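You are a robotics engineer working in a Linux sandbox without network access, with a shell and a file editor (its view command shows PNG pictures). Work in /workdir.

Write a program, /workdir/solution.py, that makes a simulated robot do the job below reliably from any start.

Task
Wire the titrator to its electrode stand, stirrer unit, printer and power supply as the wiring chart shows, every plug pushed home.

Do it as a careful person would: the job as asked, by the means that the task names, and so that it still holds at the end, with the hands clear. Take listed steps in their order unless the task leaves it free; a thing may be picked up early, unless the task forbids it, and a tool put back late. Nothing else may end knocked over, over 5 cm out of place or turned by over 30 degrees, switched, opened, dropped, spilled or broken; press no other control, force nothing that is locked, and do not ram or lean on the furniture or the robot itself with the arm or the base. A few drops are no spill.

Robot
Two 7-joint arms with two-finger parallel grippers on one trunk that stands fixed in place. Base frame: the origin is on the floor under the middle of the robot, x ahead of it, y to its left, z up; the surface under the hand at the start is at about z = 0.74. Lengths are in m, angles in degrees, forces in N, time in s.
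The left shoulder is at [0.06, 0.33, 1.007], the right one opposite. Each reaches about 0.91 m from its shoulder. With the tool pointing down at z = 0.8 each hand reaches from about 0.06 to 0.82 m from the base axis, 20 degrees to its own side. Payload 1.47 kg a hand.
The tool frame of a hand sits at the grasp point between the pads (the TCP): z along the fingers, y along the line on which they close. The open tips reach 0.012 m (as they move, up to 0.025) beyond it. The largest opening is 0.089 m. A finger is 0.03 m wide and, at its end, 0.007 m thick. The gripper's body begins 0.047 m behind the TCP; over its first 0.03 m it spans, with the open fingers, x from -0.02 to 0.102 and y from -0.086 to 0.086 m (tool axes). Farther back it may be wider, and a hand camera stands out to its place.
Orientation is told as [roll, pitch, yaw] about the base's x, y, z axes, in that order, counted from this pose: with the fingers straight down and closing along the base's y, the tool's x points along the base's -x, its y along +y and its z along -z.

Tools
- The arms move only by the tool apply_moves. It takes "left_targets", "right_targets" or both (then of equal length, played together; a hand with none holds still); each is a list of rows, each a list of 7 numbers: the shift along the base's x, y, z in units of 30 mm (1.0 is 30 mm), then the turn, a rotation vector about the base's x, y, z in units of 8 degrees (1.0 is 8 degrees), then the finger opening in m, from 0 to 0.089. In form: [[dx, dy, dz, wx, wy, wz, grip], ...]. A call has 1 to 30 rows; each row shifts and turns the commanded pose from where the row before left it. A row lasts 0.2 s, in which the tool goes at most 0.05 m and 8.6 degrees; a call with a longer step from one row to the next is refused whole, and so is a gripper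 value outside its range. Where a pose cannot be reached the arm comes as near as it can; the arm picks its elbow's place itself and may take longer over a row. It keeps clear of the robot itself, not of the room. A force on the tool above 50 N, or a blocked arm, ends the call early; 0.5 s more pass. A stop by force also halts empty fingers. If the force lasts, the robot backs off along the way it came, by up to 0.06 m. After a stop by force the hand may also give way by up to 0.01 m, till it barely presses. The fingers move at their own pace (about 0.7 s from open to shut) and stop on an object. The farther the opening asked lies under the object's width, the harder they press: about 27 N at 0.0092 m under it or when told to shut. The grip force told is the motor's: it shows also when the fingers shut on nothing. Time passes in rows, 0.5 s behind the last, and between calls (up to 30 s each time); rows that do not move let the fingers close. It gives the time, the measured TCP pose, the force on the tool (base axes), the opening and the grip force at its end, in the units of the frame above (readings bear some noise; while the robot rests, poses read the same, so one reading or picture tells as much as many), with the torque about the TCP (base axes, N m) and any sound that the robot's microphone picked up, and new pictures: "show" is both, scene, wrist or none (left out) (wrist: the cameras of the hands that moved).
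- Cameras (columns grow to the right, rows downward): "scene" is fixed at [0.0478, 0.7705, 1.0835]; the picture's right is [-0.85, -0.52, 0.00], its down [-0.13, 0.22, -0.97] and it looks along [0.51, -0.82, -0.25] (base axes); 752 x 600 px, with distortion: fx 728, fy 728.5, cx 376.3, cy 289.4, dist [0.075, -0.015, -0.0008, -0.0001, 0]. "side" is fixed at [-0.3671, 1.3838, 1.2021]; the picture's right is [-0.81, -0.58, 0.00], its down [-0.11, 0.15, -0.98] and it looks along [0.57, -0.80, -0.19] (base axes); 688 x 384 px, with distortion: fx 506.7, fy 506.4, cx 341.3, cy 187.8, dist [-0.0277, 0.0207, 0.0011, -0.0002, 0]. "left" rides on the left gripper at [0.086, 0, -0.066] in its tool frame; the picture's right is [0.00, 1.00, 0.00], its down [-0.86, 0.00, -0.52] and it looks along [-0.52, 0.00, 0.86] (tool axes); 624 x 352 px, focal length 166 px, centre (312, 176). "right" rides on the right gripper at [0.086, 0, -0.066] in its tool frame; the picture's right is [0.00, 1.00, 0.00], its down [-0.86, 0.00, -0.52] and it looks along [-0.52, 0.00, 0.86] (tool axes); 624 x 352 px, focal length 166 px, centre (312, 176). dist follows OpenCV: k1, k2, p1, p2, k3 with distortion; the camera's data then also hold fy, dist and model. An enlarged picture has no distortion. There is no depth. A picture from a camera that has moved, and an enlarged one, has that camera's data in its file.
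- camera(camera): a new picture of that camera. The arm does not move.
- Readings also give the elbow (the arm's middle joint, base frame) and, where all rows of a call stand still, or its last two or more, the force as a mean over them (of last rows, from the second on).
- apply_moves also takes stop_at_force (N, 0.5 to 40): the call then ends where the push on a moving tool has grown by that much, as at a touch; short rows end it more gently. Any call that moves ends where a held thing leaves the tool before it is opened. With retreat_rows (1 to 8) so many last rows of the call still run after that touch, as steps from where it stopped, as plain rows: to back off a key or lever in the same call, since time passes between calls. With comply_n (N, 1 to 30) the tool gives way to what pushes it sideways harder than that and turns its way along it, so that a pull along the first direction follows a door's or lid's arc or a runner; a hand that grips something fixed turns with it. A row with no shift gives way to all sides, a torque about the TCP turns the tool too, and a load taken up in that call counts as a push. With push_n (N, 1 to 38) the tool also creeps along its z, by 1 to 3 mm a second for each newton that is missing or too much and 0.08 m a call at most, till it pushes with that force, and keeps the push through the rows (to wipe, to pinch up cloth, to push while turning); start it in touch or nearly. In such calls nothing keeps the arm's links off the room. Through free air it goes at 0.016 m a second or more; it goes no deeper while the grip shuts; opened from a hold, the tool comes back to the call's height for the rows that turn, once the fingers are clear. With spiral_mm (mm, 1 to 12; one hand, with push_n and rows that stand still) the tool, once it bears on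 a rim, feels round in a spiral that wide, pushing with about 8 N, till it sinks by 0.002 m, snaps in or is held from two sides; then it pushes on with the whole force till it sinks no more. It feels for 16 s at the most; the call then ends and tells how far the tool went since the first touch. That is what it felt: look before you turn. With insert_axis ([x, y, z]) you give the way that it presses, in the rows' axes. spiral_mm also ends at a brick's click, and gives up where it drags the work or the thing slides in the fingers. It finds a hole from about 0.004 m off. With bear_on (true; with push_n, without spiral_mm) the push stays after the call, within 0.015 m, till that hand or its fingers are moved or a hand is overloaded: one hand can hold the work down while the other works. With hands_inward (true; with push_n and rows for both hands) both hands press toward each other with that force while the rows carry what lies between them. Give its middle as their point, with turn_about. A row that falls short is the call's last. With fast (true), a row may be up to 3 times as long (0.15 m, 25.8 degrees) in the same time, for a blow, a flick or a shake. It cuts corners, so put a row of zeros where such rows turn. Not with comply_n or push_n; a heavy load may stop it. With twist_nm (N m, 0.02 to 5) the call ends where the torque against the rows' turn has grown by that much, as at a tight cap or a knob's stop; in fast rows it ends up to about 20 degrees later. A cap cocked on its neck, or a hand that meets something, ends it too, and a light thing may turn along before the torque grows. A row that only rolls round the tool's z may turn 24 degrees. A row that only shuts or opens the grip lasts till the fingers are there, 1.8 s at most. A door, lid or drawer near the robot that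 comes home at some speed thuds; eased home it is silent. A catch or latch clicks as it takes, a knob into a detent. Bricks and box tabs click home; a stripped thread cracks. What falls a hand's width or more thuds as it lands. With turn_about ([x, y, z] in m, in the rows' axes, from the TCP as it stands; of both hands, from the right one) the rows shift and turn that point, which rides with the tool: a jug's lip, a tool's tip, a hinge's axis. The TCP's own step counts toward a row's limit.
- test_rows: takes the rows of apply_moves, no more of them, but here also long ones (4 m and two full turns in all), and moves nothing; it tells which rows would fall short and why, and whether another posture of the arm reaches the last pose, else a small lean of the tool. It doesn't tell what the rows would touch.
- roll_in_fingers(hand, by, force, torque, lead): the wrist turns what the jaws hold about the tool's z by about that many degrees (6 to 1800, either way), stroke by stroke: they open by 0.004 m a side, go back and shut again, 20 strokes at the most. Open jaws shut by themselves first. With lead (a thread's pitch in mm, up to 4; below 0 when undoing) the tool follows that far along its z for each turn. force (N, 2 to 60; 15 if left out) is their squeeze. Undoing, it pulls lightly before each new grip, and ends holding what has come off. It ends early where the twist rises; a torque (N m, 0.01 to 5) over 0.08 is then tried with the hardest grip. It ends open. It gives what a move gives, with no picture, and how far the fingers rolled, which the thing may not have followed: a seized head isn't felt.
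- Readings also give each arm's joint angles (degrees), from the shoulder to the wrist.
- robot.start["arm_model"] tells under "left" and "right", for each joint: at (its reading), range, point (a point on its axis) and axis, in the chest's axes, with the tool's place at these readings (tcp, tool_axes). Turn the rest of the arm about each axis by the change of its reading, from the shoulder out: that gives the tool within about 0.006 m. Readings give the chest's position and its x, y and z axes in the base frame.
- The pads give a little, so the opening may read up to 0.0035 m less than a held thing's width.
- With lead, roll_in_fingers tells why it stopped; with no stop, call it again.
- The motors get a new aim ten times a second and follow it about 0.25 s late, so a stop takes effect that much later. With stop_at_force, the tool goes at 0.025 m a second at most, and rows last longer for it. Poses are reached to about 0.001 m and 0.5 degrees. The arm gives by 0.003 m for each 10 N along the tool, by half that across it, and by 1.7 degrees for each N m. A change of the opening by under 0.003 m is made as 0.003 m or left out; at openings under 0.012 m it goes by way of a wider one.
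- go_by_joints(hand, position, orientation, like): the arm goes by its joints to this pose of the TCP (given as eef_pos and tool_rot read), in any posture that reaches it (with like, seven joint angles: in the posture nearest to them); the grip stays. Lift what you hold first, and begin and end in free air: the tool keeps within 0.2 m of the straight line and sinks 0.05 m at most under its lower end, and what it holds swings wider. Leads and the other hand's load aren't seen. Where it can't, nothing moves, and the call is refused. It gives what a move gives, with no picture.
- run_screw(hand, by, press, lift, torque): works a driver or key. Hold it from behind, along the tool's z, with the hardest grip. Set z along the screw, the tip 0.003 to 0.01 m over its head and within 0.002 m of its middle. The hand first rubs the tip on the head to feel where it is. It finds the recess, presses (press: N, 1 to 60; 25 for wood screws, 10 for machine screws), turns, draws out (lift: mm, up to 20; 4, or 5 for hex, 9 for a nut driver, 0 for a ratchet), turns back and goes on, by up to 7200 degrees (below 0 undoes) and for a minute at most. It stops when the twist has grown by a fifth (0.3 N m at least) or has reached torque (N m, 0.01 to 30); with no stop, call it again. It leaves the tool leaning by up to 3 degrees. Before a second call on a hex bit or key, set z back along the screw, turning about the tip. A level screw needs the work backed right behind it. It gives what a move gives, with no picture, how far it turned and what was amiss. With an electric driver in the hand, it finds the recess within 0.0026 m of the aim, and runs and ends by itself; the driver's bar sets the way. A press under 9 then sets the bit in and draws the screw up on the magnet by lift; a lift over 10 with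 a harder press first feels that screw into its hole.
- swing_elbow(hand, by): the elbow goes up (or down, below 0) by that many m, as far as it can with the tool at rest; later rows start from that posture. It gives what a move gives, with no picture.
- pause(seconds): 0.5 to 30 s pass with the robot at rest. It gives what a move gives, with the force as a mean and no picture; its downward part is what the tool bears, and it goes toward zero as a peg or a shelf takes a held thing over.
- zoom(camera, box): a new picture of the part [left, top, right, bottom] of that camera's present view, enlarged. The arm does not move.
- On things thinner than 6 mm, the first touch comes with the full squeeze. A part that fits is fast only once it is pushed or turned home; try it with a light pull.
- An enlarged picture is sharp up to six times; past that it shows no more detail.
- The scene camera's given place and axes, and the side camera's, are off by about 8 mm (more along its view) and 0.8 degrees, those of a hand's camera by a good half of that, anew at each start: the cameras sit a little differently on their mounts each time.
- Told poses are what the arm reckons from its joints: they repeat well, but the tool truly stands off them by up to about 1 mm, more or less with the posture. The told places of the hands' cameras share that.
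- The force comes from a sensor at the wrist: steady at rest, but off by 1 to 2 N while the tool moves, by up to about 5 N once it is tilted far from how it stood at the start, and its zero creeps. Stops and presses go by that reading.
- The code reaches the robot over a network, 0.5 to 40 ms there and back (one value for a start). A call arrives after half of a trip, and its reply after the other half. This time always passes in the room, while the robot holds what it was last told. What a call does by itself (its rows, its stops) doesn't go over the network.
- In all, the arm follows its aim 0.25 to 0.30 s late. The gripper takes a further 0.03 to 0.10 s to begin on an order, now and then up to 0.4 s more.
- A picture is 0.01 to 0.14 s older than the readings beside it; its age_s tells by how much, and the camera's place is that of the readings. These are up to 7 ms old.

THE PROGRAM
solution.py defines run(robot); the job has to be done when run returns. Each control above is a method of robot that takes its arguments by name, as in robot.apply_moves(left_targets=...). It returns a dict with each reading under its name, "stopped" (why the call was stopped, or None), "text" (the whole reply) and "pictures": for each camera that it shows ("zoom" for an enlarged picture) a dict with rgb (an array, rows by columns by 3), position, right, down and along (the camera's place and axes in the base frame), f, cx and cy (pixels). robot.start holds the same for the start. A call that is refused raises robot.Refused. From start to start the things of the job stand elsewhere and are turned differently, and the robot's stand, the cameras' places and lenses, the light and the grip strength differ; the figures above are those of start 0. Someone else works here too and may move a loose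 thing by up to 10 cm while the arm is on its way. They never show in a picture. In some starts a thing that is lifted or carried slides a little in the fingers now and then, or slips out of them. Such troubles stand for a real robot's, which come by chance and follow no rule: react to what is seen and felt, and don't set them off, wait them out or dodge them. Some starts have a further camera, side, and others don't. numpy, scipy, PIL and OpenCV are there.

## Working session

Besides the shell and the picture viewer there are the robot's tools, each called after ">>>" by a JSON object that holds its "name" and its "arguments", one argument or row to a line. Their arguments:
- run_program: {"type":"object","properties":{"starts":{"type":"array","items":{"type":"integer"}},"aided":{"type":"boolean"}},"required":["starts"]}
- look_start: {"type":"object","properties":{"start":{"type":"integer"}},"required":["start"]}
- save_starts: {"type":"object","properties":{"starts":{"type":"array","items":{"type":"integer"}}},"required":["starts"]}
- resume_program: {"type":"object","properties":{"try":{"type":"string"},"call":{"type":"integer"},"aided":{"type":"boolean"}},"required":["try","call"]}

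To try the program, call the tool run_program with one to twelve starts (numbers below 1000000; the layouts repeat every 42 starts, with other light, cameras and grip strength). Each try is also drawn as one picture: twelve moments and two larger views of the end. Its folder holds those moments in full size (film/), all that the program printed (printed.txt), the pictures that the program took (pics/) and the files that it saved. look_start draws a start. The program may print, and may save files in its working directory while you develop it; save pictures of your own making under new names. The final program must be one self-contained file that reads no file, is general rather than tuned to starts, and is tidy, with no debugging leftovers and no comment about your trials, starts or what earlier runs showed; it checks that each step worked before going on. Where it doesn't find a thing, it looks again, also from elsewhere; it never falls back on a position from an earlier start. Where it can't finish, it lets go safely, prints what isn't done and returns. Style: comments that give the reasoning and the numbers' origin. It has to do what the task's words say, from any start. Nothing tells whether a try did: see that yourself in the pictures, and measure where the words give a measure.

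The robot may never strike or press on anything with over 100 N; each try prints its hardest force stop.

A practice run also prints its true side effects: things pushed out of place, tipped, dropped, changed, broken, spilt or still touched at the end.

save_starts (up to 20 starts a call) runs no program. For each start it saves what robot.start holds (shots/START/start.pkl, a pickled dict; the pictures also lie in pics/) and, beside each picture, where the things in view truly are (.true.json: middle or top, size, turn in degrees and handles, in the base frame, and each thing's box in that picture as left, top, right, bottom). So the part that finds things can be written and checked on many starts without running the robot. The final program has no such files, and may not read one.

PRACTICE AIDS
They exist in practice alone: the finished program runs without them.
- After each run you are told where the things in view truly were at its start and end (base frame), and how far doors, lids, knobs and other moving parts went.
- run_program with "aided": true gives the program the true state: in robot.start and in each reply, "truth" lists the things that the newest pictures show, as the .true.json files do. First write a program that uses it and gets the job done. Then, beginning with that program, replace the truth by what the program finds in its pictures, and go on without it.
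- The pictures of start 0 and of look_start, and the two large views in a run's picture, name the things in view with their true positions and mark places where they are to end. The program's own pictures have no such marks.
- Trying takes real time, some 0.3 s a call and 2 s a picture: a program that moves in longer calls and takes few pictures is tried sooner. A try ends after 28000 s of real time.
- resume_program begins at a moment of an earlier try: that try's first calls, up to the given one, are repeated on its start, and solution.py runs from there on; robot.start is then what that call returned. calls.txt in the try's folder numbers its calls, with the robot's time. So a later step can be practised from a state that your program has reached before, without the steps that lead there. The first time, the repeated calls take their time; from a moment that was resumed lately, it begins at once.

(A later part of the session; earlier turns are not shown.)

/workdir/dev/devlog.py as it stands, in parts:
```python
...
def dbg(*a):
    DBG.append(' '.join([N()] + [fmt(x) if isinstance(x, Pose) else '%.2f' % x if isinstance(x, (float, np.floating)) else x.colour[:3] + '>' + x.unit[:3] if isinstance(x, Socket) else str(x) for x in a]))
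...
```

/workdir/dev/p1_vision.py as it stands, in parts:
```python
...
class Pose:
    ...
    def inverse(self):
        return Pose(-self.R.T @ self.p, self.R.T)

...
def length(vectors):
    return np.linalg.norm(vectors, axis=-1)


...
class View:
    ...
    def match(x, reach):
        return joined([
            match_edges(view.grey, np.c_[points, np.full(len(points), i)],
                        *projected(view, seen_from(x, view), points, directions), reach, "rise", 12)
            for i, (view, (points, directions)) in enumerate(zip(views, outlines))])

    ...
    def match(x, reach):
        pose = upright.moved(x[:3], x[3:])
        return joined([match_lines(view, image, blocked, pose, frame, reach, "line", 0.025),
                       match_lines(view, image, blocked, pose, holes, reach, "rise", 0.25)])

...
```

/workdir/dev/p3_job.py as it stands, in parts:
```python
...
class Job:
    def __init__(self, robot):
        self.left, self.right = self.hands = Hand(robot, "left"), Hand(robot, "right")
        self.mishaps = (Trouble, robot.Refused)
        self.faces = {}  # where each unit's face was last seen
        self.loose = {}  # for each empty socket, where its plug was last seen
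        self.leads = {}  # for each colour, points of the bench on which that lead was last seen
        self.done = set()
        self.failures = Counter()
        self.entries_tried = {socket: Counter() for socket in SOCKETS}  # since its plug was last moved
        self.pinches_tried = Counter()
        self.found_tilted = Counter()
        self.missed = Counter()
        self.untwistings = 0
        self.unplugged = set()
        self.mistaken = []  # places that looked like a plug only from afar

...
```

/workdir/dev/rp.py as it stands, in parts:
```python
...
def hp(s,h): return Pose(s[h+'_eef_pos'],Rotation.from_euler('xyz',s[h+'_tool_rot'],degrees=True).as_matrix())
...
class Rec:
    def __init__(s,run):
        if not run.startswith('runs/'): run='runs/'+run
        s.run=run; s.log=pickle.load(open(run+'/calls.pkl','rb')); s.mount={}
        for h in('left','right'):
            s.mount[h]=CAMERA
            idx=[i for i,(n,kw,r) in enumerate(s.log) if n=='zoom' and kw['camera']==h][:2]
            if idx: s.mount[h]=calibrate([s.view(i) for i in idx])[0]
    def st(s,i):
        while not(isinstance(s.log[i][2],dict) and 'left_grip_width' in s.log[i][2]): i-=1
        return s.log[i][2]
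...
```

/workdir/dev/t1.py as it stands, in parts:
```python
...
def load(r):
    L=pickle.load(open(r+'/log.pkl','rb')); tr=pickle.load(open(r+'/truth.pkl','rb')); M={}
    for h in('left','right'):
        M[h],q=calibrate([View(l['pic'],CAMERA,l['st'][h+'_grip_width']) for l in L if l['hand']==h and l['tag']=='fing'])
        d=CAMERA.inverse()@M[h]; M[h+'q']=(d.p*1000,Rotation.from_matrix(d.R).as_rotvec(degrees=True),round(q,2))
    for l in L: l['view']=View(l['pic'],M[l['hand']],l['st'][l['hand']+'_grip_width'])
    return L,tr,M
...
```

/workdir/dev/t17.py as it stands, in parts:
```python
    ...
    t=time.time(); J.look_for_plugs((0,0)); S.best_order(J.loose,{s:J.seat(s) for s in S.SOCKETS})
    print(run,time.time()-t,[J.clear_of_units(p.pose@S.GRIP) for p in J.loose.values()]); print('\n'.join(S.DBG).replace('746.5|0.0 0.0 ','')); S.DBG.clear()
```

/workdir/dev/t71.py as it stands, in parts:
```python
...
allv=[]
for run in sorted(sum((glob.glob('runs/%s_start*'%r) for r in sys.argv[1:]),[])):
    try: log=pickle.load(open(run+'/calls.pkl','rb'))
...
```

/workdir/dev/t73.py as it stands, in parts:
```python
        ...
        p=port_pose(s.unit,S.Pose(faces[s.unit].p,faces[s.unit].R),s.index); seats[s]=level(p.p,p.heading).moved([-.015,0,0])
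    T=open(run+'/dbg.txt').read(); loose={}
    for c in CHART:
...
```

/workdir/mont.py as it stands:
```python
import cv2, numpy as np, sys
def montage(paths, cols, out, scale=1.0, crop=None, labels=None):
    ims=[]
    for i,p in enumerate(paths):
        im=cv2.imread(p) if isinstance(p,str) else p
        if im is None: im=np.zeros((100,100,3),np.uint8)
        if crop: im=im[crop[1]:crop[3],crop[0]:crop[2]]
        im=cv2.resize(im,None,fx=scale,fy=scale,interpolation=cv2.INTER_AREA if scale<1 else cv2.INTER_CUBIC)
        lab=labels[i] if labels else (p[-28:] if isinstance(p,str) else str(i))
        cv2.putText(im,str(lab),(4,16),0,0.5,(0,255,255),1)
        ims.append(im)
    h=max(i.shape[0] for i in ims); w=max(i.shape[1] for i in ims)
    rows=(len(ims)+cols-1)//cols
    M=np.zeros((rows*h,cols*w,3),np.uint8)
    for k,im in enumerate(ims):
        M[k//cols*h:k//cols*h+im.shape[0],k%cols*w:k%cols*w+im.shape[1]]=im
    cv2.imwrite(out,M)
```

View /workdir/v/m1.png

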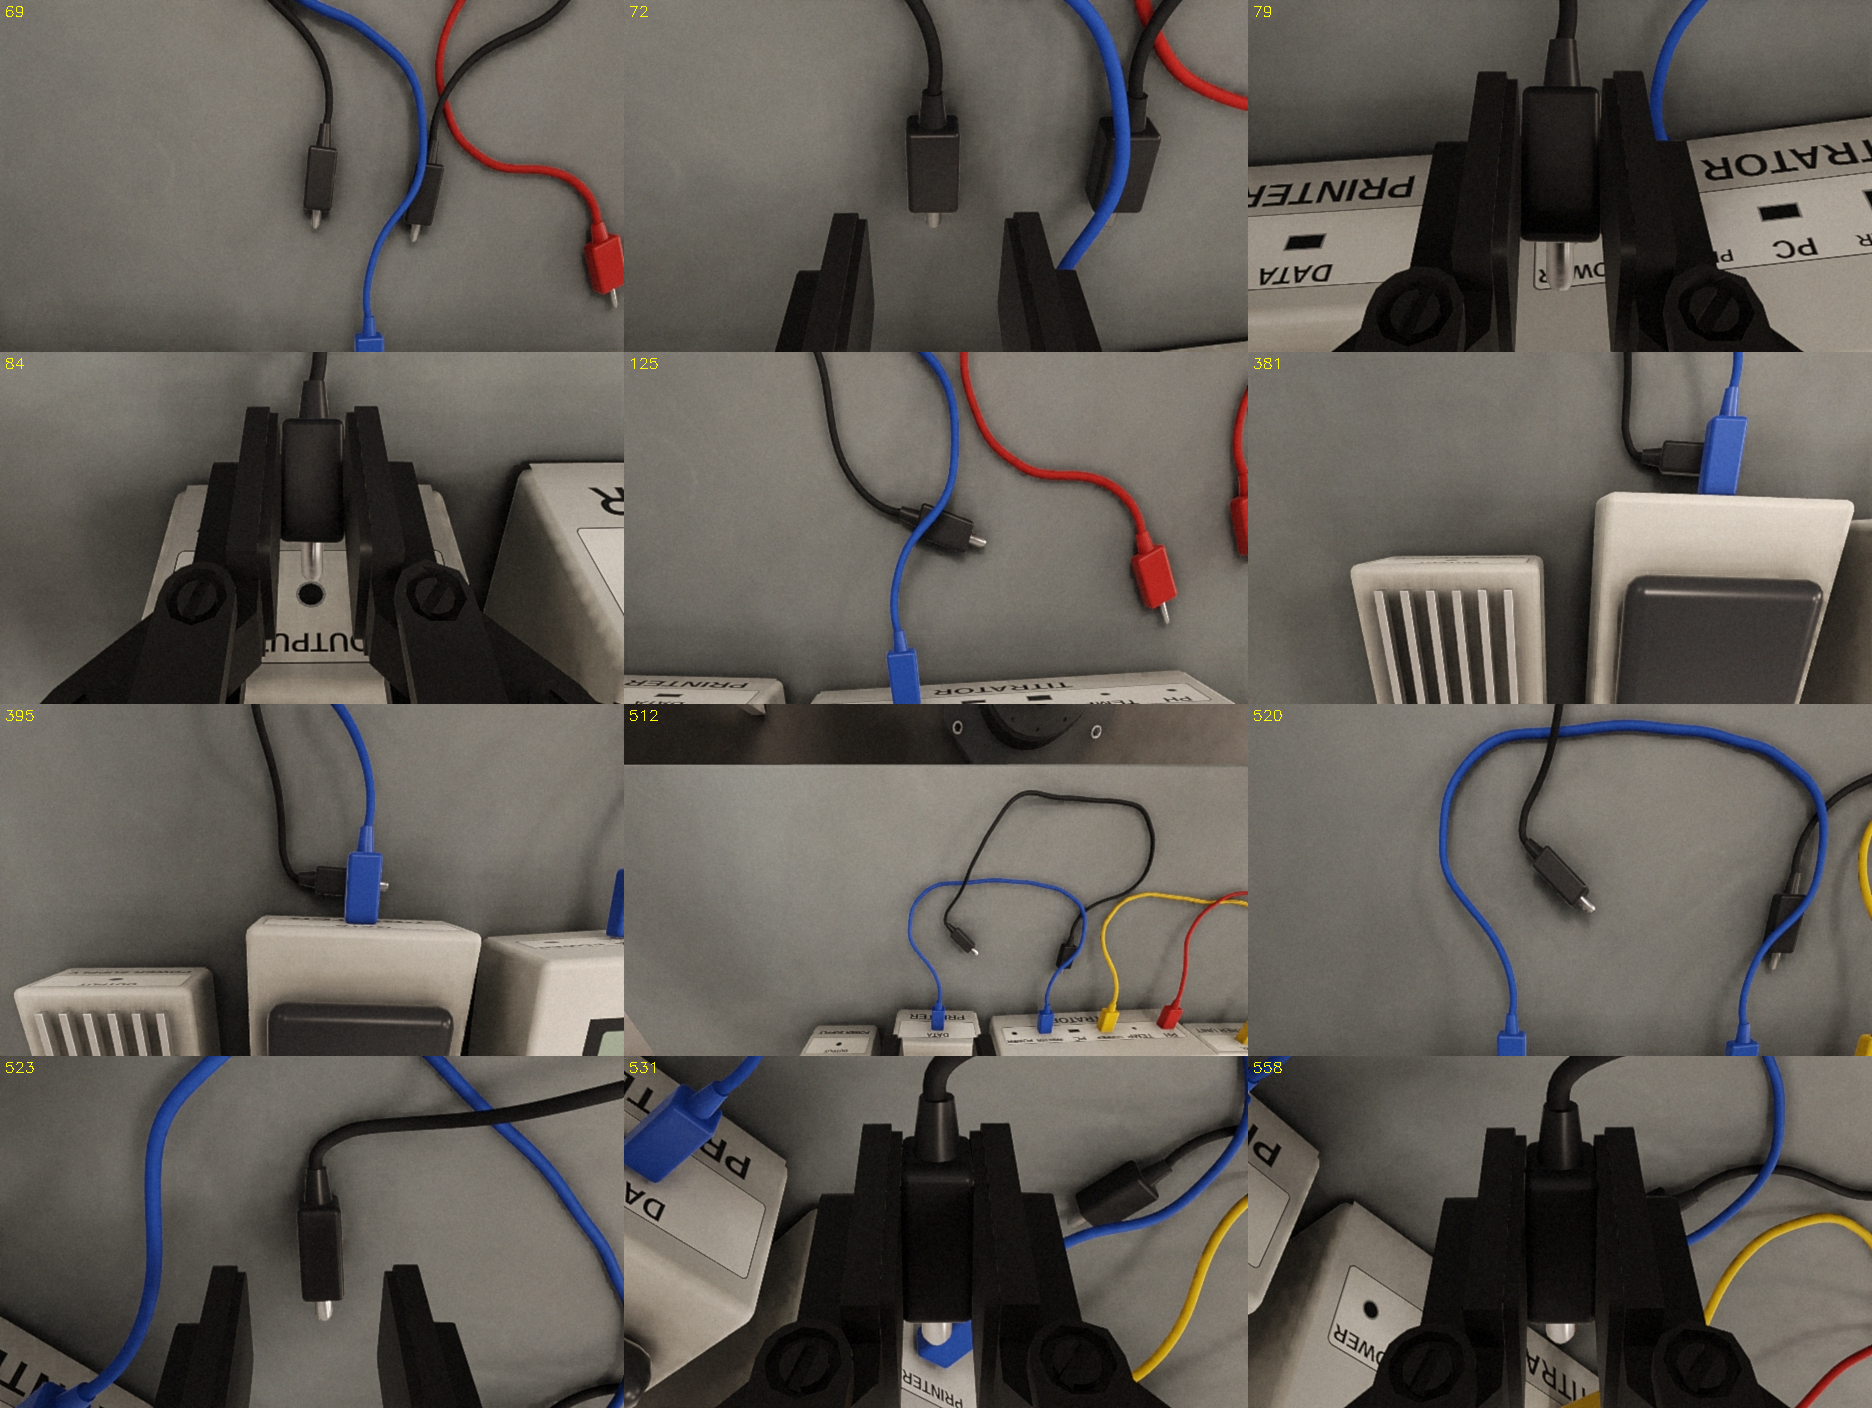

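```bash
cd /workdir && cat > dev/t74.py <<'E'
# holds at line-up: estimate against truth, for slid plugs and misses
import sys,re; sys.path.insert(0,'dev')
from rp import *
rows=[]
for run in sorted(sum((glob.glob('runs/%s_start*'%r) for r in sys.argv[1:]),[])):
    T=open(run+'/dbg.txt').read().split('\n'); log=None
    for k,l in enumerate(T):
        if 'CONNECT' in l: sock=l.split()[2]
        if 'lineup' in l:
            m=re.match(r'\[(\d+)\] hold (\S+) \[(\S+) (\S+) (\S+)\|(\S+) (\S+) (\S+)\] (\S+)',T[k-1]); v=[float(x) for x in m.groups()]
            res=next((x for x in T[k:k+80] if 'pushed' in x or 'TROUBLE' in x),'')
            F=max([-float(re.findall(r'\[(\S+)',x)[2]) for x in T[k:k+T[k:].index(res)] if ' push ' in x] or [0])
            if log is None: log=pickle.load(open(run+'/calls.pkl','rb')); R=Rec.__new__(Rec); R.log=log
            i=int(v[0]); h=log[i][1]['camera']; H=hp(R.st(i),h)
            c={'red':'red','yel':'yellow','blu':'blue','bla':'black'}[sock[:3]]
            P=[t for t in log[i][2].get('truth') or [] if t['name']==c+' plug']
            if not P: continue
            t=min(P,key=lambda t:length(np.array(t['centre'])-H.p)); e=H.inverse()(t['centre'])*1e3-v[2:5]
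            rows.append((run[5:],i,sock,v,e,res.split(' ',1)[1][:30],F,t,l.split()[-1]))
print(rows[0][7])
for r in rows:
    v=r[3]
    if v[1]>16.15 or 'True' not in r[5] or r[6]>19 or v[2]<8.5: print(r[0],r[1],r[2],'w',v[1],'hold',v[2:8],'q',v[8],r[8],'err',r[4].round(1),'F %.0f'%r[6],r[5])
for c in ('red','yel','blu','bla'):
    E=np.array([r[4] for r in rows if r[2][:3]==c]); print(c,len(E),np.median(E,0),E.std(0))
E
python3 dev/t74.py 033 035 036 037 038
```

```text
{'name': 'red plug', 'centre': [0.574, 0.272, 0.784], 'size': [0.016, 0.013, 0.054], 'yaw': -89.0, 'tilt': 91, 'foot_top_z': [0.777, 0.791]}
035_start235 365 red>tit w 16.0 hold [6.6, 0.1, -24.6, 0.3, 3.0, 0.0] q 1.0 1.00 err [-3.   0.2  1.2] F 24 pushed True 17.10 slid 4.87
035_start237 407 red>tit w 16.0 hold [7.6, 0.1, -23.1, -0.0, -0.1, -0.0] q 1.0 1.00 err [-0.8  0.5  0.6] F 15 pushed True 9.20 slid 1.36
035_start240 396 red>tit w 16.0 hold [3.1, 0.1, -23.1, -0.1, 3.7, -0.1] q 1.0 1.00 err [-1.7 -0.2  0.3] F 14 pushed True 9.20 slid 0.83
036_start247 490 bla>tit w 16.0 hold [8.2, -0.0, -21.1, -0.1, -1.1, 0.1] q 1.0 1.00 err [-2.8 -0.4 -0.6] F 14 pushed True 9.59 slid 0.16
036_start250 208 red>tit w 16.1 hold [10.4, 0.1, -20.3, -0.1, -3.4, 0.1] q 0.98 1.00 err [ 0.5 -0.3 -0. ] F 44 pushed False 44.44 slid 27.46
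036_start251 268 bla>pow w 16.1 hold [8.2, 0.1, -22.6, -0.1, -0.1, 0.1] q 0.92 1.00 err [-1.5 -0.6 -0.8] F 14 pushed True 7.89 slid -1.33
036_start252 159 yel>sti w 15.9 hold [7.9, -0.0, -23.1, -0.1, 0.0, 0.2] q 1.0 1.00 err [-0.9  0.3 -0.3] F 15 pushed True 7.70 slid -0.05
036_start253 123 yel>tit w 16.3 hold [5.5, 0.2, -20.9, 0.2, -0.3, -0.3] q 0.98 0.60 err [ 5.8  0.5 -7.5] F 45 pushed False 45.04 slid 59.37
038_start270 225 red>tit w 16.0 hold [9.8, 0.2, -20.5, -0.1, 4.3, -0.1] q 1.0 1.00 err [-2.4 -0.2  2. ] F 19 pushed True 13.23 slid 2.71
038_start274 598 bla>tit w 15.8 hold [10.1, -0.2, -20.6, -0.0, -4.8, 0.1] q 0.86 1.00 err [-3.1  0.3 -0.5] F 21 pushed True 17.37 slid 0.69
038_start277 84 bla>pow w 16.3 hold [7.3, 0.1, -20.3, 0.2, -2.0, -0.4] q 0.93 1.00 err [ 3.6 -0.5 -7.5] F 38 pushed False 38.29 slid 35.34
038_start278 266 yel>sti w 15.9 hold [9.2, 0.0, -20.2, 0.0, -1.0, 0.2] q 1.0 0.71 err [ 0.5  0.3 -0.3] F 40 pushed False 39.86 slid 62.01
red 120 [-0.36 -0.04  0.06] [0.76 0.53 0.49]
yel 121 [-0.69 -0.   -0.03] [0.86 0.5  0.79]
blu 121 [-2.84 -0.05  0.11] [0.67 0.56 0.51]
bla 120 [-2.27 -0.06 -0.18] [0.95 0.51 0.86]
```

```bash
cd /workdir && cat > dev/t75.py <<'E'
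import sys; sys.path.insert(0,'dev')
from rp import *
run,h,c,a,b=sys.argv[1:6]
log=pickle.load(open('runs/'+run+'/calls.pkl','rb')); R=Rec.__new__(Rec); R.log=log
for i in range(int(a),int(b)):
    r=log[i][2]; P=[t for t in r.get('truth') or [] if t['name']==c+' plug']; s=R.st(i); H=hp(s,h)
    if P:
        t=min(P,key=lambda t:length(np.array(t['centre'])-H.p))
        print(i,log[i][0][:5],(H.inverse()(t['centre'])*1e3).round(1),'tilt',t['tilt'],'yaw',t['yaw'],t['foot_top_z'],'w',s[h+'_grip_width'],s[h+'_gripper_force'],s[h+'_force'],(H.p*1e3).round(), [ (u['name'][:3],u['centre'][:2],u['yaw']) for u in r['truth'] if u['name'] in sys.argv[6:]])
E
python3 dev/t75.py 038_start277 right black 73 96; python3 dev/t75.py 036_start253 left yellow 113 131;  python3 dev/t75.py 038_start278 left yellow 258 300 "stirrer unit"; awk -F'[][]' '($2>=255 && $2<=300)' runs/038_start278/dbg.txt | cut -c1-120
```

```text
73 apply [  8.3  -1.  -71.2] tilt 90 yaw -96.0 [0.74, 0.753] w 0.03 0.1 [0.2, -0.2, -0.1] [ 435. -139.  817.] []
74 apply [  8.4  -0.4 -20.7] tilt 90 yaw -96.0 [0.74, 0.753] w 0.03 0.1 [0.0, 0.0, 0.2] [ 435. -140.  767.] []
75 apply [  9.3  -1.1 -20. ] tilt 90 yaw -97.0 [0.74, 0.753] w 0.016 2.2 [0.0, -0.3, 0.2] [ 435. -140.  767.] []
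76 apply [  9.2  -0.1 -20. ] tilt 90 yaw -97.0 [0.74, 0.753] w 0.016 26.1 [-0.1, -0.2, 0.1] [ 435. -140.  767.] []
77 test_ [  9.2  -0.1 -20. ] tilt 90 yaw -97.0 [0.74, 0.753] w 0.016 26.1 [-0.1, -0.2, 0.1] [ 435. -140.  767.] []
78 apply [ 11.5  -0.3 -26.7] tilt 135 yaw -95.0 [0.827, 0.872] w 0.0163 26.2 [-0.1, -0.2, -0.5] [ 435. -140.  877.] []
79 zoom [ 11.5  -0.3 -26.7] tilt 135 yaw -95.0 [0.827, 0.872] w 0.0163 26.2 [-0.1, -0.2, -0.5] [ 435. -140.  877.] []
80 apply [ 11.   -0.5 -27.2] tilt 165 yaw -90.0 [0.832, 0.884] w 0.0163 25.9 [-0.8, -0.6, 0.0] [ 471. -311.  876.] []
81 zoom [ 11.   -0.5 -27.2] tilt 165 yaw -90.0 [0.832, 0.884] w 0.0163 25.9 [-0.8, -0.6, 0.0] [ 471. -311.  876.] []
82 apply [ 10.4  -0.6 -28. ] tilt 133 yaw -91.0 [0.778, 0.822] w 0.0163 25.7 [0.2, 0.3, -0.3] [ 494. -370.  828.] []
83 apply [ 10.9  -0.4 -27.8] tilt 133 yaw -91.0 [0.753, 0.797] w 0.0163 26.4 [-0.1, -0.2, 0.0] [ 505. -370.  803.] []
84 zoom [ 10.9  -0.4 -27.8] tilt 133 yaw -91.0 [0.753, 0.797] w 0.0163 26.4 [-0.1, -0.2, 0.0] [ 505. -370.  803.] []
85 apply [ 10.8  -0.6 -28. ] tilt 133 yaw -90.0 [0.755, 0.8] w 0.0163 26.2 [0.2, 0.0, -0.2] [ 514. -371.  806.] []
86 apply [ 10.7  -0.3 -28.4] tilt 133 yaw -90.0 [0.755, 0.799] w 0.0163 25.9 [-0.9, -0.2, -0.3] [ 519. -371.  806.] []
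87 apply [ 10.6  -0.5 -28. ] tilt 134 yaw -90.0 [0.755, 0.799] w 0.0163 26.7 [-7.1, 1.2, 0.9] [ 520. -371.  805.] []
88 apply [ 10.7  -0.3 -28.3] tilt 136 yaw -91.0 [0.753, 0.798] w 0.016 25.3 [-9.4, 0.3, -0.4] [ 521. -371.  805.] []
89 apply [ 10.9  -0.3 -28.1] tilt 140 yaw -91.0 [0.752, 0.798] w 0.016 26.0 [-12.7, 0.1, 0.4] [ 521. -371.  804.] []
90 apply [ 11.   -0.7 -28. ] tilt 141 yaw -91.0 [0.751, 0.798] w 0.016 25.9 [-10.7, 1.0, -2.5] [ 523. -371.  803.] []
91 apply [ 11.3  -0.8 -28.6] tilt 143 yaw -92.0 [0.751, 0.798] w 0.016 25.8 [-12.8, 0.3, 0.2] [ 527. -371.  803.] []
92 apply [ 11.3  -0.5 -28.8] tilt 143 yaw -92.0 [0.752, 0.799] w 0.016 25.2 [-7.7, 0.2, -0.4] [ 532. -371.  804.] []
93 apply [ 11.   -1.2 -28.6] tilt 143 yaw -92.0 [0.753, 0.8] w 0.016 25.8 [-7.9, 0.2, -0.4] [ 536. -371.  805.] []
94 apply [ 11.2  -0.6 -28. ] tilt 143 yaw -92.0 [0.752, 0.799] w 0.016 25.8 [-8.6, 0.2, 0.4] [ 539. -371.  804.] []
95 apply [ 10.8  -0.4 -27.9] tilt 143 yaw -91.0 [0.752, 0.799] w 0.016 26.1 [-13.0, 0.6, 1.7] [ 541. -371.  804.] []
113 apply [  9.5   0.3 -20.8] tilt 90 yaw -72.0 [0.74, 0.753] w 0.03 0.1 [0.3, 0.5, -0.6] [518. 339. 767.] []
114 apply [  9.6   0.3 -19.8] tilt 90 yaw -71.0 [0.74, 0.753] w 0.016 2.5 [0.3, 0.5, -0.8] [518. 339. 767.] []
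115 apply [  9.6   0.3 -19.8] tilt 90 yaw -71.0 [0.74, 0.753] w 0.016 26.2 [0.2, 0.5, -0.5] [518. 339. 767.] []
116 test_ [  9.6   0.3 -19.8] tilt 90 yaw -71.0 [0.74, 0.753] w 0.016 26.2 [0.2, 0.5, -0.5] [518. 339. 767.] []
117 apply [ 11.3   0.8 -28.4] tilt 133 yaw -70.0 [0.826, 0.873] w 0.0163 26.6 [0.0, 0.2, -0.6] [518. 339. 877.] []
118 zoom [ 11.3   0.8 -28.4] tilt 133 yaw -70.0 [0.826, 0.873] w 0.0163 26.6 [0.0, 0.2, -0.6] [518. 339. 877.] []
119 apply [ 10.7  -0.1 -28.2] tilt 163 yaw -88.0 [0.829, 0.884] w 0.0163 27.1 [0.4, 0.2, -0.6] [496. 124. 875.] []
120 zoom [ 10.7  -0.1 -28.2] tilt 163 yaw -88.0 [0.829, 0.884] w 0.0163 27.1 [0.4, 0.2, -0.6] [496. 124. 875.] []
121 apply [ 11.4   0.7 -27.8] tilt 133 yaw -89.0 [0.779, 0.825] w 0.0163 26.8 [0.1, 0.8, -0.5] [519.  67. 830.] []
122 apply [ 11.3   0.7 -28.4] tilt 133 yaw -89.0 [0.754, 0.801] w 0.0163 26.5 [0.5, 0.3, -0.2] [529.  66. 806.] []
123 zoom [ 11.3   0.7 -28.4] tilt 133 yaw -89.0 [0.754, 0.801] w 0.0163 26.5 [0.5, 0.3, -0.2] [529.  66. 806.] []
124 apply [ 11.3   0.8 -27.9] tilt 133 yaw -89.0 [0.757, 0.803] w 0.0163 26.5 [-0.2, 0.4, -0.5] [540.  65. 808.] []
125 apply [ 10.9   0.4 -27.9] tilt 133 yaw -89.0 [0.756, 0.802] w 0.0163 26.9 [0.1, 0.5, -0.5] [539.  65. 807.] []
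126 apply [ 11.    0.9 -28.4] tilt 133 yaw -88.0 [0.755, 0.801] w 0.0163 26.0 [-0.9, 0.1, -0.7] [543.  64. 806.] []
127 apply [ 11.4   0.6 -27.8] tilt 134 yaw -90.0 [0.754, 0.801] w 0.016 26.9 [-7.3, 1.2, -0.5] [544.  65. 806.] []
128 apply [ 11.1   0.7 -27.8] tilt 136 yaw -90.0 [0.753, 0.801] w 0.016 26.4 [-8.9, 1.9, -0.6] [544.  64. 805.] []
129 apply [ 11.9   0.5 -28.1] tilt 138 yaw -90.0 [0.752, 0.8] w 0.016 26.4 [-11.6, 2.5, -1.2] [544.  65. 804.] []
130 apply [ 11.9  -0.1 -28.7] tilt 140 yaw -91.0 [0.751, 0.8] w 0.016 27.0 [-13.8, 1.4, -1.0] [546.  64. 804.] []
258 apply [ 10.2   0.  -19.5] tilt 90 yaw -28.0 [0.74, 0.753] w 0.0159 26.2 [-0.1, 0.0, 0.2] [410. 332. 766.] [('sti', [0.546, 0.251], -87.0)]
259 test_ [ 10.2   0.  -19.5] tilt 90 yaw -28.0 [0.74, 0.753] w 0.0159 26.2 [-0.1, 0.0, 0.2] [410. 332. 766.] [('sti', [0.546, 0.251], -87.0)]
260 apply [  9.9  -0.4 -19.8] tilt 90 yaw -28.0 [0.85, 0.863] w 0.0159 26.5 [-0.4, 0.0, 0.1] [410. 332. 877.] [('sti', [0.546, 0.251], -87.0)]
261 zoom [  9.9  -0.4 -19.8] tilt 90 yaw -28.0 [0.85, 0.863] w 0.0159 26.5 [-0.4, 0.0, 0.1] [410. 332. 877.] [('sti', [0.546, 0.251], -87.0)]
262 apply [  9.8   0.1 -20.4] tilt 122 yaw -86.0 [0.843, 0.882] w 0.0159 26.2 [-0.1, 0.3, -0.5] [403. 187. 876.] [('sti', [0.546, 0.251], -87.0)]
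263 zoom [  9.8   0.1 -20.4] tilt 122 yaw -86.0 [0.843, 0.882] w 0.0159 26.2 [-0.1, 0.3, -0.5] [403. 187. 876.] [('sti', [0.546, 0.251], -87.0)]
264 apply [  9.8   0.3 -19.9] tilt 93 yaw -87.0 [0.799, 0.814] w 0.0159 26.6 [-0.2, -0.2, 0.2] [417. 243. 827.] [('sti', [0.546, 0.251], -87.0)]
265 apply [  9.7   0.3 -20.5] tilt 93 yaw -86.0 [0.776, 0.791] w 0.0159 26.7 [-0.2, 0.1, 0.1] [428. 242. 803.] [('sti', [0.546, 0.251], -87.0)]
266 zoom [  9.7   0.3 -20.5] tilt 93 yaw -86.0 [0.776, 0.791] w 0.0159 26.7 [-0.2, 0.1, 0.1] [428. 242. 803.] [('sti', [0.546, 0.251], -87.0)]
267 apply [ 10.1   1.  -20.5] tilt 91 yaw -87.0 [0.778, 0.792] w 0.0159 26.3 [-0.1, 0.0, -0.3] [436. 246. 806.] [('sti', [0.546, 0.251], -87.0)]
268 apply [  9.4   0.4 -20.2] tilt 91 yaw -87.0 [0.778, 0.792] w 0.0159 25.7 [-0.2, 0.0, -0.2] [437. 244. 805.] [('sti', [0.546, 0.251], -87.0)]
269 apply [  9.5   1.  -20. ] tilt 91 yaw -87.0 [0.778, 0.792] w 0.0159 25.7 [-0.4, 0.2, 0.2] [437. 244. 805.] [('sti', [0.546, 0.251], -87.0)]
270 apply [ 10.6   0.4 -21.3] tilt 95 yaw -87.0 [0.774, 0.792] w 0.0159 26.1 [-0.1, -0.1, -0.5] [441. 245. 804.] [('sti', [0.546, 0.251], -87.0)]
271 apply [ 10.7   0.5 -21.6] tilt 95 yaw -86.0 [0.774, 0.792] w 0.0159 25.6 [-4.4, -0.1, -0.4] [443. 245. 805.] [('sti', [0.546, 0.251], -87.0)]
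272 apply [ 11.    0.3 -21.7] tilt 95 yaw -87.0 [0.774, 0.792] w 0.0159 26.7 [-9.8, 0.5, 5.3] [444. 245. 805.] [('sti', [0.546, 0.251], -87.0)]
273 apply [ 10.6   0.3 -21.7] tilt 95 yaw -87.0 [0.774, 0.792] w 0.0159 26.2 [-8.3, -0.1, 1.3] [446. 245. 805.] [('sti', [0.546, 0.251], -87.0)]
274 apply [ 10.5   0.3 -21.8] tilt 95 yaw -87.0 [0.775, 0.792] w 0.0159 26.1 [-15.0, -1.0, 2.9] [446. 245. 805.] [('sti', [0.546, 0.251], -87.0)]
275 apply [ 10.6   0.9 -21.7] tilt 95 yaw -87.0 [0.774, 0.792] w 0.0159 26.1 [-15.8, -1.0, 3.2] [448. 246. 805.] [('sti', [0.548, 0.251], -87.0)]
276 apply [ 10.9   1.  -21.4] tilt 95 yaw -87.0 [0.774, 0.792] w 0.0159 25.8 [-4.0, -0.3, -6.2] [456. 246. 805.] [('sti', [0.555, 0.252], -87.0)]
277 apply [ 10.3   0.2 -21.4] tilt 96 yaw -87.0 [0.774, 0.792] w 0.0159 26.3 [-7.1, 0.1, -1.5] [459. 246. 804.] [('sti', [0.559, 0.252], -87.0)]
278 apply [ 10.9   0.9 -21.4] tilt 96 yaw -87.0 [0.774, 0.792] w 0.0159 26.3 [-7.0, 0.6, -1.0] [461. 246. 804.] [('sti', [0.562, 0.253], -87.0)]
279 apply [ 10.1   0.7 -21.3] tilt 96 yaw -87.0 [0.774, 0.792] w 0.0159 26.3 [-8.7, -0.1, 1.5] [465. 247. 804.] [('sti', [0.565, 0.253], -87.0)]
280 apply [ 10.2   0.7 -21.1] tilt 96 yaw -87.0 [0.773, 0.792] w 0.0159 26.3 [-10.3, -0.1, 2.5] [467. 247. 804.] [('sti', [0.567, 0.253], -87.0)]
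281 apply [ 10.6   0.3 -21.3] tilt 96 yaw -87.0 [0.774, 0.792] w 0.0159 25.5 [-9.3, -1.1, 0.4] [469. 247. 804.] [('sti', [0.569, 0.253], -87.0)]
282 apply [ 10.3   0.4 -21.4] tilt 96 yaw -87.0 [0.774, 0.792] w 0.0159 26.0 [-9.8, -0.3, 0.3] [472. 247. 805.] [('sti', [0.572, 0.253], -87.0)]
283 apply [ 10.2   1.1 -22. ] tilt 96 yaw -87.0 [0.773, 0.792] w 0.0159 26.1 [-8.3, -1.9, -0.3] [477. 247. 804.] [('sti', [0.577, 0.253], -87.0)]
284 apply [ 11.1   0.9 -21.9] tilt 96 yaw -87.0 [0.773, 0.792] w 0.0159 26.4 [-7.2, 0.0, -1.0] [481. 248. 804.] [('sti', [0.582, 0.254], -87.0)]
285 apply [ 10.5   0.5 -21.8] tilt 97 yaw -87.0 [0.773, 0.792] w 0.0159 26.1 [-9.2, -0.6, 0.7] [485. 248. 804.] [('sti', [0.585, 0.254], -87.0)]
286 apply [ 10.1   0.2 -21.9] tilt 97 yaw -87.0 [0.773, 0.792] w 0.0159 25.5 [-10.1, 0.7, 1.4] [486. 248. 804.] [('sti', [0.586, 0.254], -87.0)]
287 apply [ 10.1   0.9 -21.1] tilt 96 yaw -87.0 [0.773, 0.792] w 0.0159 25.2 [-18.5, 0.3, 5.6] [487. 249. 804.] [('sti', [0.586, 0.254], -87.0)]
288 apply [ 10.7   0.9 -21. ] tilt 96 yaw -87.0 [0.773, 0.792] w 0.0159 26.1 [-18.8, 1.3, 2.4] [488. 250. 804.] [('sti', [0.588, 0.255], -88.0)]
289 apply [ 10.    0.4 -21. ] tilt 96 yaw -87.0 [0.773, 0.792] w 0.0159 26.2 [-25.9, 1.9, 5.8] [489. 251. 804.] [('sti', [0.588, 0.255], -89.0)]
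290 apply [  9.5   1.  -21.6] tilt 97 yaw -87.0 [0.773, 0.792] w 0.0159 25.8 [-25.6, 3.6, 2.9] [490. 254. 804.] [('sti', [0.589, 0.256], -90.0)]
291 apply [  7.7   1.  -21.2] tilt 97 yaw -87.0 [0.772, 0.792] w 0.0159 26.1 [-28.4, 1.6, 3.7] [492. 254. 803.] [('sti', [0.589, 0.256], -90.0)]
292 apply [  5.9   1.3 -21.2] tilt 97 yaw -87.0 [0.772, 0.792] w 0.0159 26.1 [-28.7, 0.9, 2.3] [494. 253. 803.] [('sti', [0.589, 0.256], -90.0)]
293 apply [  4.1   1.2 -21.3] tilt 97 yaw -87.0 [0.773, 0.792] w 0.0159 25.7 [-28.3, 0.0, 1.1] [495. 254. 803.] [('sti', [0.589, 0.256], -90.0)]
294 apply [  2.7   1.  -20.4] tilt 96 yaw -87.0 [0.773, 0.792] w 0.0159 25.8 [-28.6, -0.9, 0.4] [498. 254. 804.] [('sti', [0.589, 0.256], -90.0)]
295 apply [  0.8   0.8 -20.7] tilt 96 yaw -87.0 [0.773, 0.792] w 0.0159 26.2 [-28.4, -1.1, 0.4] [500. 254. 804.] [('sti', [0.589, 0.256], -90.0)]
296 apply [ -1.2   0.9 -20.6] tilt 96 yaw -87.0 [0.774, 0.792] w 0.0159 26.1 [-28.7, -1.3, 0.6] [502. 254. 804.] [('sti', [0.589, 0.256], -90.0)]
297 apply [ -1.9   0.9 -20.8] tilt 95 yaw -87.0 [0.774, 0.792] w 0.0159 25.8 [-31.8, -1.2, 1.7] [502. 254. 804.] [('sti', [0.589, 0.256], -90.0)]
298 apply [ -2.    0.9 -20.8] tilt 95 yaw -87.0 [0.774, 0.792] w 0.0159 26.4 [-37.1, -1.3, 4.4] [502. 254. 804.] [('sti', [0.589, 0.256], -90.0)]
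299 apply [ -2.    0.8 -20.8] tilt 95 yaw -87.0 [0.774, 0.792] w 0.0159 26.2 [-40.2, -2.0, 4.8] [502. 254. 804.] [('sti', [0.589, 0.256], -90.0)]
[256] down [0.6 -0.5 -0.6|-0.1 -0.3 0.1] False
[257] light 15.90 1.80
[258] width 15.90 [10.4 0.0 -20.0|0.0 0.0 0.0]
[261] hold 15.90 [9.3 0.1 -20.1|0.0 0.8 0.1] 0.97
[263] face stirrer unit 0.85 fit [-2.4 0.2 1.2|0.2 -0.1 0.3] 1.00
[266] hold 15.90 [9.2 0.0 -20.2|0.0 -1.0 0.2] 1.00
[266] lineup face [-1.9 0.8 -2.0|0.0 0.0 0.0] 0.71
[270] touch [0.07 0.17 -1.07] [0.28 -0.32 -0.7]
[271] push [1.99 0.19 -0.98] [-4.01 -0.07 -0.6] 
[272] push [2.69 0.25 -0.88] [-9.37 0.85 5.1] 
[273] push [5.13 -0.09 -0.82] [-7.9 0.16 1.1] 
[274] push [5.22 0.02 -0.8] [-14.65 -0.35 2.7] 
[275] push [7.18 0.25 -0.84] [-15.44 -0.3 3.] 
[276] push [14.9 0.89 -0.93] [-3.62 -0.29 -6.4] 
[277] push [18.45 0.45 -0.91] [-6.69 0.29 -1.7] 
[278] push [20.9 0.67 -0.85] [-6.57 0.78 -1.2] 
[279] push [24.69 0.62 -1.03] [-8.3 0.18 1.3] 
[280] push [26.56 0.51 -1.29] [-9.9 0.28 2.3] 
[281] push [28.17 0.67 -1.28] [-8.96 -0.78 0.2] 
[282] push [31.46 0.4 -1.18] [-9.41 0.05 0.1] 
[283] push [36.62 0.49 -1.33] [-8.01 -1.64 -0.5] 
[284] push [40.71 0.42 -1.43] [-6.8 0.2 -1.2] 
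[285] push [44.34 0.71 -1.53] [-8.83 -0.29 0.5] 
[286] push [45.72 0.92 -1.5] [-9.65 1.06 1.2] 
[287] push [45.82 0.94 -1.56] [-18.06 1.15 5.4] 
[288] push [47.3 3.1 -1.54] [-18.3 2.17 2.2] 
[289] push [47.95 3.62 -1.84] [-25.36 3.18 5.6] 
[290] push [49.67 5.75 -2.04] [-24.96 4.86 2.7] 
[291] push [51.44 5.72 -2.32] [-27.87 3.03 3.5] 
[292] push [53.27 5.62 -2.36] [-28.21 2.35 2.1] 
[293] push [55.04 5.66 -2.32] [-27.86 1.43 0.9] 
[294] push [57.45 5.72 -2.22] [-28.22 0.55 0.2] 
[295] push [59.37 5.83 -1.83] [-28.03 0.33 0.2] 
[296] push [61.38 5.77 -1.93] [-28.34 0.15 0.4] 
[297] push [62.04 5.86 -1.8] [-31.43 0.43 1.5] 
[298] push [62.14 5.79 -1.8] [-36.73 0.64 4.2] 
[299] push [62.11 5.77 -1.86] [-39.86 0.12 4.6] 
[300] eased [62.01 5.84 -1.86] [-5.4 -1.49 1.4]
[300] pushed False 39.86 slid 62.01
```

```bash
cd /workdir && for s in 272:400 274:480 279:380; do echo "== $s"; awk -F'[][]' -v a=${s#*:} '$2>=a' runs/038_start${s%:*}/dbg.txt | grep "CONNECT\|DRAW\|drawn\|RETRIEVE\|above\|hover\|plugs black\|lay down\|TROUBLE" | sed 's/ 746.5|0.0 0.0//g; s/ 746.5|-0.0 -0.0//g; s/ 765.0|0.0 0.0//g; s/failures/f/' | cut -c1-125; done
```

```text
== 272:400
[415] plugs black 0.56 [534.1 13.6 100.0] 13 0.51 [535.3 14.0 100.0] 46 0.48 [653.9 267.2 110.0] 38
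[415] CONNECT bla>tit [534.1 13.6 100.0] f 0 wound 1 goal None
[420] DRAW right bla>tit [534.1 13.6 100.0] wound 1 at 3 cost 12 [532.6 -40.4 765.0|-0.0 -0.0 -110.0] to [495.76 -110.37 746.
[426] drawn [518.1 -68.8 777.3|-0.2 0.1 -109.9] 2.90 stopped in row 6 (right hand): the force on the tool changed
[430] TROUBLE the black plug lies badly
[434] plugs black 0.70 [536.5 -21.6 90.0] 46 0.64 [539.1 -21.4 80.0] 16
[434] CONNECT bla>tit [536.5 -21.6 90.0] f 1 wound 0 goal None
[442] TROUBLE the black plug is not where it was seen
[446] plugs black 0.53 [536.5 -22.2 90.0] 46 0.49 [539.7 -25.3 80.0] 15
[446] CONNECT bla>tit [536.5 -22.2 90.0] f 2 wound 0 goal None
[454] TROUBLE the black plug is not where it was seen
[458] plugs black
[465] TROUBLE the black plug is not home
[469] plugs black 0.43 [485.5 591.5 10.0] 3 0.42 [483.7 -690.6 -10.0] 2
[476] TROUBLE the black plug is not home
[480] plugs black
[489] RETRIEVE bla>tit 43 [0.54 -0.02 0.75]
[493] DRAW right bla>tit [545.8 -0.2 78.4] wound 0 at 2 cost 46 [541.0 -43.5 765.0|-0.0 -0.0 -113.6] to [483.69 -93.46 746.5]
[498] TROUBLE the black plug is not home
[502] plugs black 0.44 [621.7 -357.3 -100.0] 42
[511] RETRIEVE bla>tit 43 [0.54 -0.03 0.75]
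[515] DRAW right bla>tit [544.5 -1.6 80.4] wound 0 at 3 cost 86 [532.8 -54.6 765.0|-0.0 -0.0 -101.6] to [494.59 -114.56 746.5
[521] drawn [494.8 -114.6 768.9|-0.1 0.2 -101.6] 7.70 
[525] TROUBLE the black plug is not home
[529] plugs black 0.44 [491.1 590.3 10.0] 3 0.43 [483.9 -693.3 -10.0] 3
[538] RETRIEVE bla>tit 44 [0.52 -0.08 0.75]
[542] DRAW right bla>tit [527.5 -52.8 62.4] wound 0 at 11 cost 44 [453.5 -154.2 20.4] to [454.04 -244.24 746.5]
[548] drawn [453.2 -243.8 769.7|-0.3 0.3 20.1] 3.20 
[552] TROUBLE the black plug is not home
[556] plugs black
[565] RETRIEVE bla>tit 44 [0.48 -0.15 0.75]
[569] DRAW right bla>tit [479.9 -129.9 88.4] wound 0 at 8 cost 33 [458.1 -227.7 765.0|-0.0 -0.0 -149.6] to [454.08 -297.72 74
[575] drawn [453.7 -298.4 769.4|-0.4 0.3 -149.7] 3.20 
[579] TROUBLE the black plug is not home
[583] plugs black 0.65 [501.0 -260.4 50.0] 46
[583] CONNECT bla>tit [501.0 -260.4 50.0] f 9 wound 0 goal None
[589] above 0.54 [6.6 -4.4 0.0|0.0 0.0 -2.0] 0.48
[592] hover [-1.6 6.4 0.0|0.0 0.0 -2.7] 0.37
[598] TROUBLE the black plug is not squarely in the fingers
[602] plugs black 0.65 [506.0 -258.4 60.0] 46
[602] CONNECT bla>tit [506.0 -258.4 60.0] f 10 wound 0 goal None
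[610] above 0.55 [-1.5 2.3 0.0|0.0 0.0 -12.1] 0.79
[613] hover [0.4 3.1 0.0|0.0 0.0 0.2] 0.72
[620] TROUBLE the black plug is not squarely in the fingers
[626] plugs black 0.80 [532.9 -203.9 40.0] 46
[626] CONNECT bla>tit [532.9 -203.9 40.0] f 11 wound 0 goal None
[631] DRAW right bla>tit [532.9 -203.9 40.0] wound 0 at 12 cost 48 [410.9 -254.9 765.0|-0.0 -0.0 -118.0] to [454.08 -394.93 7
[637] drawn [453.7 -395.0 768.1|0.2 0.3 -117.8] 3.50 
[641] TROUBLE the black plug lies badly
[645] plugs black 0.83 [534.4 -245.7 60.0] 46
[645] CONNECT bla>tit [534.4 -245.7 60.0] f 12 wound 0 goal None
[653] above 0.71 [0.4 -0.3 0.0|0.0 0.0 2.5] 0.50
[656] hover [2.2 4.8 0.0|0.0 0.0 -5.9] 0.64
== 274:480
[487] plugs black 0.48 [430.4 -72.9 90.0] 46 0.48 [432.0 -63.2 90.0] 46 0.46 [432.0 -63.2 90.0] 14
[487] CONNECT bla>tit [430.4 -72.9 90.0] f 0 wound 0 goal None
[493] above 0.54 [15.6 -2.2 0.0|0.0 0.0 14.5] 0.31
[496] hover [-4.4 1.8 0.0|0.0 0.0 18.9] 0.13
[498] TROUBLE the black plug has moved
[502] plugs black 0.50 [427.8 -76.7 100.0] 46
[502] CONNECT bla>tit [427.8 -76.7 100.0] f 1 wound 0 goal None
[508] above 0.55 [17.5 -8.5 0.0|0.0 0.0 6.0] 0.28
[510] TROUBLE the black plug is not where it was seen
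[514] plugs black
[521] TROUBLE the black plug is not home
[525] plugs black 0.46 [339.6 590.8 10.0] 3
[525] CONNECT bla>tit [339.6 590.8 10.0] f 3 wound 0 goal None
[531] above 0.58 [8.7 7.1 0.0|0.0 0.0 -16.4] 0.30
[533] TROUBLE the black plug is not where it was seen
[537] plugs black
[544] TROUBLE the black plug is not home
[548] plugs black
[557] RETRIEVE bla>tit 44 [0.42 -0.07 0.75]
[561] DRAW right bla>tit [408.7 -44.1 120.3] wound 0 at 9 cost 36 [404.9 -139.1 18.3] to [373.21 -219.12 746.5]
[567] drawn [373.5 -219.3 769.1|-0.2 -0.0 18.3] 3.30 
[571] TROUBLE the black plug is not home
[575] plugs black 0.81 [422.0 -166.8 70.0] 46 0.58 [425.3 -161.7 70.0] 3
[575] CONNECT bla>tit [422.0 -166.8 70.0] f 6 wound 0 goal None
[583] above 0.66 [3.7 -4.6 0.0|0.0 0.0 3.1] 0.54
[586] hover [1.6 5.3 0.0|0.0 0.0 -5.7] 0.90
== 279:380
[394] plugs black 0.82 [606.2 23.4 60.0] 18 0.53 [601.9 5.2 -130.0] 2 0.48 [606.6 22.6 60.0] 18 0.46 [606.6 22.6 60.0] 46
[394] CONNECT bla>tit [606.2 23.4 60.0] f 0 wound 3 goal None
[399] DRAW right bla>tit [606.2 23.4 60.0] wound 0 at 6 cost 27 [559.4 -46.7 765.0|-0.0 -0.0 -142.0] to [507.93 -96.71 746.5]
[405] drawn [507.9 -96.9 769.1|-0.1 -0.0 -142.1] 3.20 
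[409] TROUBLE the black plug lies badly
[413] plugs black 0.70 [580.1 -46.1 50.0] 46
[413] CONNECT bla>tit [580.1 -46.1 50.0] f 1 wound 0 goal None
[419] above 0.57 [8.1 -1.3 0.0|0.0 0.0 -4.4] 0.86
[422] hover [-0.5 5.6 0.0|0.0 0.0 -0.3] 0.81
[430] lay down [557.9 -144.5 0.0]
[436] TROUBLE the black plug is tilted in the fingers
[440] plugs black 0.61 [648.8 -132.9 -10.0] 46
[440] CONNECT bla>tit [648.8 -132.9 -10.0] f 2 wound 0 goal None
[449] DRAW right bla>tit [648.8 -132.9 -10.0] wound 0 at 2 cost 8 [604.5 -127.2 4.0] to [537.93 -107.18 746.5]
[455] drawn [538.5 -106.8 769.5|0.1 -0.2 3.8] 2.80 
[459] TROUBLE the black plug is out of reach
[463] plugs black 0.84 [624.0 -95.3 20.0] 46 0.45 [623.1 -92.1 30.0] 12
[463] CONNECT bla>tit [624.0 -95.3 20.0] f 3 wound 0 goal None
[469] above 0.70 [3.5 0.9 0.0|0.0 0.0 -3.3] 0.62
[472] hover [-4.2 2.8 0.0|0.0 0.0 1.0] 0.91
[479] lay down [557.9 -172.1 0.0]
[485] TROUBLE the black plug is tilted in the fingers
[489] plugs black 0.45 [648.4 -215.9 100.0] 10
[496] TROUBLE the black plug is not home
[500] plugs black 0.52 [641.1 -196.9 130.0] 46 0.46 [489.1 -641.9 -10.0] 3 0.44 [483.9 639.9 10.0] 3
[500] CONNECT bla>tit [641.1 -196.9 130.0] f 5 wound 0 goal None
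[509] TROUBLE the black cord is not to be got at
[513] plugs black
[520] TROUBLE the black plug is not home
[524] plugs black 0.46 [648.7 -184.5 -10.0] 46
[524] CONNECT bla>tit [648.7 -184.5 -10.0] f 7 wound 0 goal None
[532] TROUBLE the black plug is not where it was seen
[536] plugs black
[545] RETRIEVE bla>tit 43 [0.64 -0.2 0.75]
[549] DRAW right bla>tit [658.2 -222.4 -54.3] wound 0 at 9 cost 36 [579.7 -139.2 -46.3] to [528.53 -89.23 746.5]
[555] drawn [528.9 -89.5 769.3|0.1 -0.0 -46.3] 2.80 
[559] TROUBLE the black plug is not home
[563] plugs black 0.80 [615.0 -148.3 -40.0] 46 0.40 [609.7 -139.9 150.0] 1
[563] CONNECT bla>tit [615.0 -148.3 -40.0] f 9 wound 0 goal None
[569] above 0.80 [2.4 3.9 0.0|0.0 0.0 6.2] 0.83
[572] hover [-1.7 -5.2 0.0|0.0 0.0 0.3] 0.88
```

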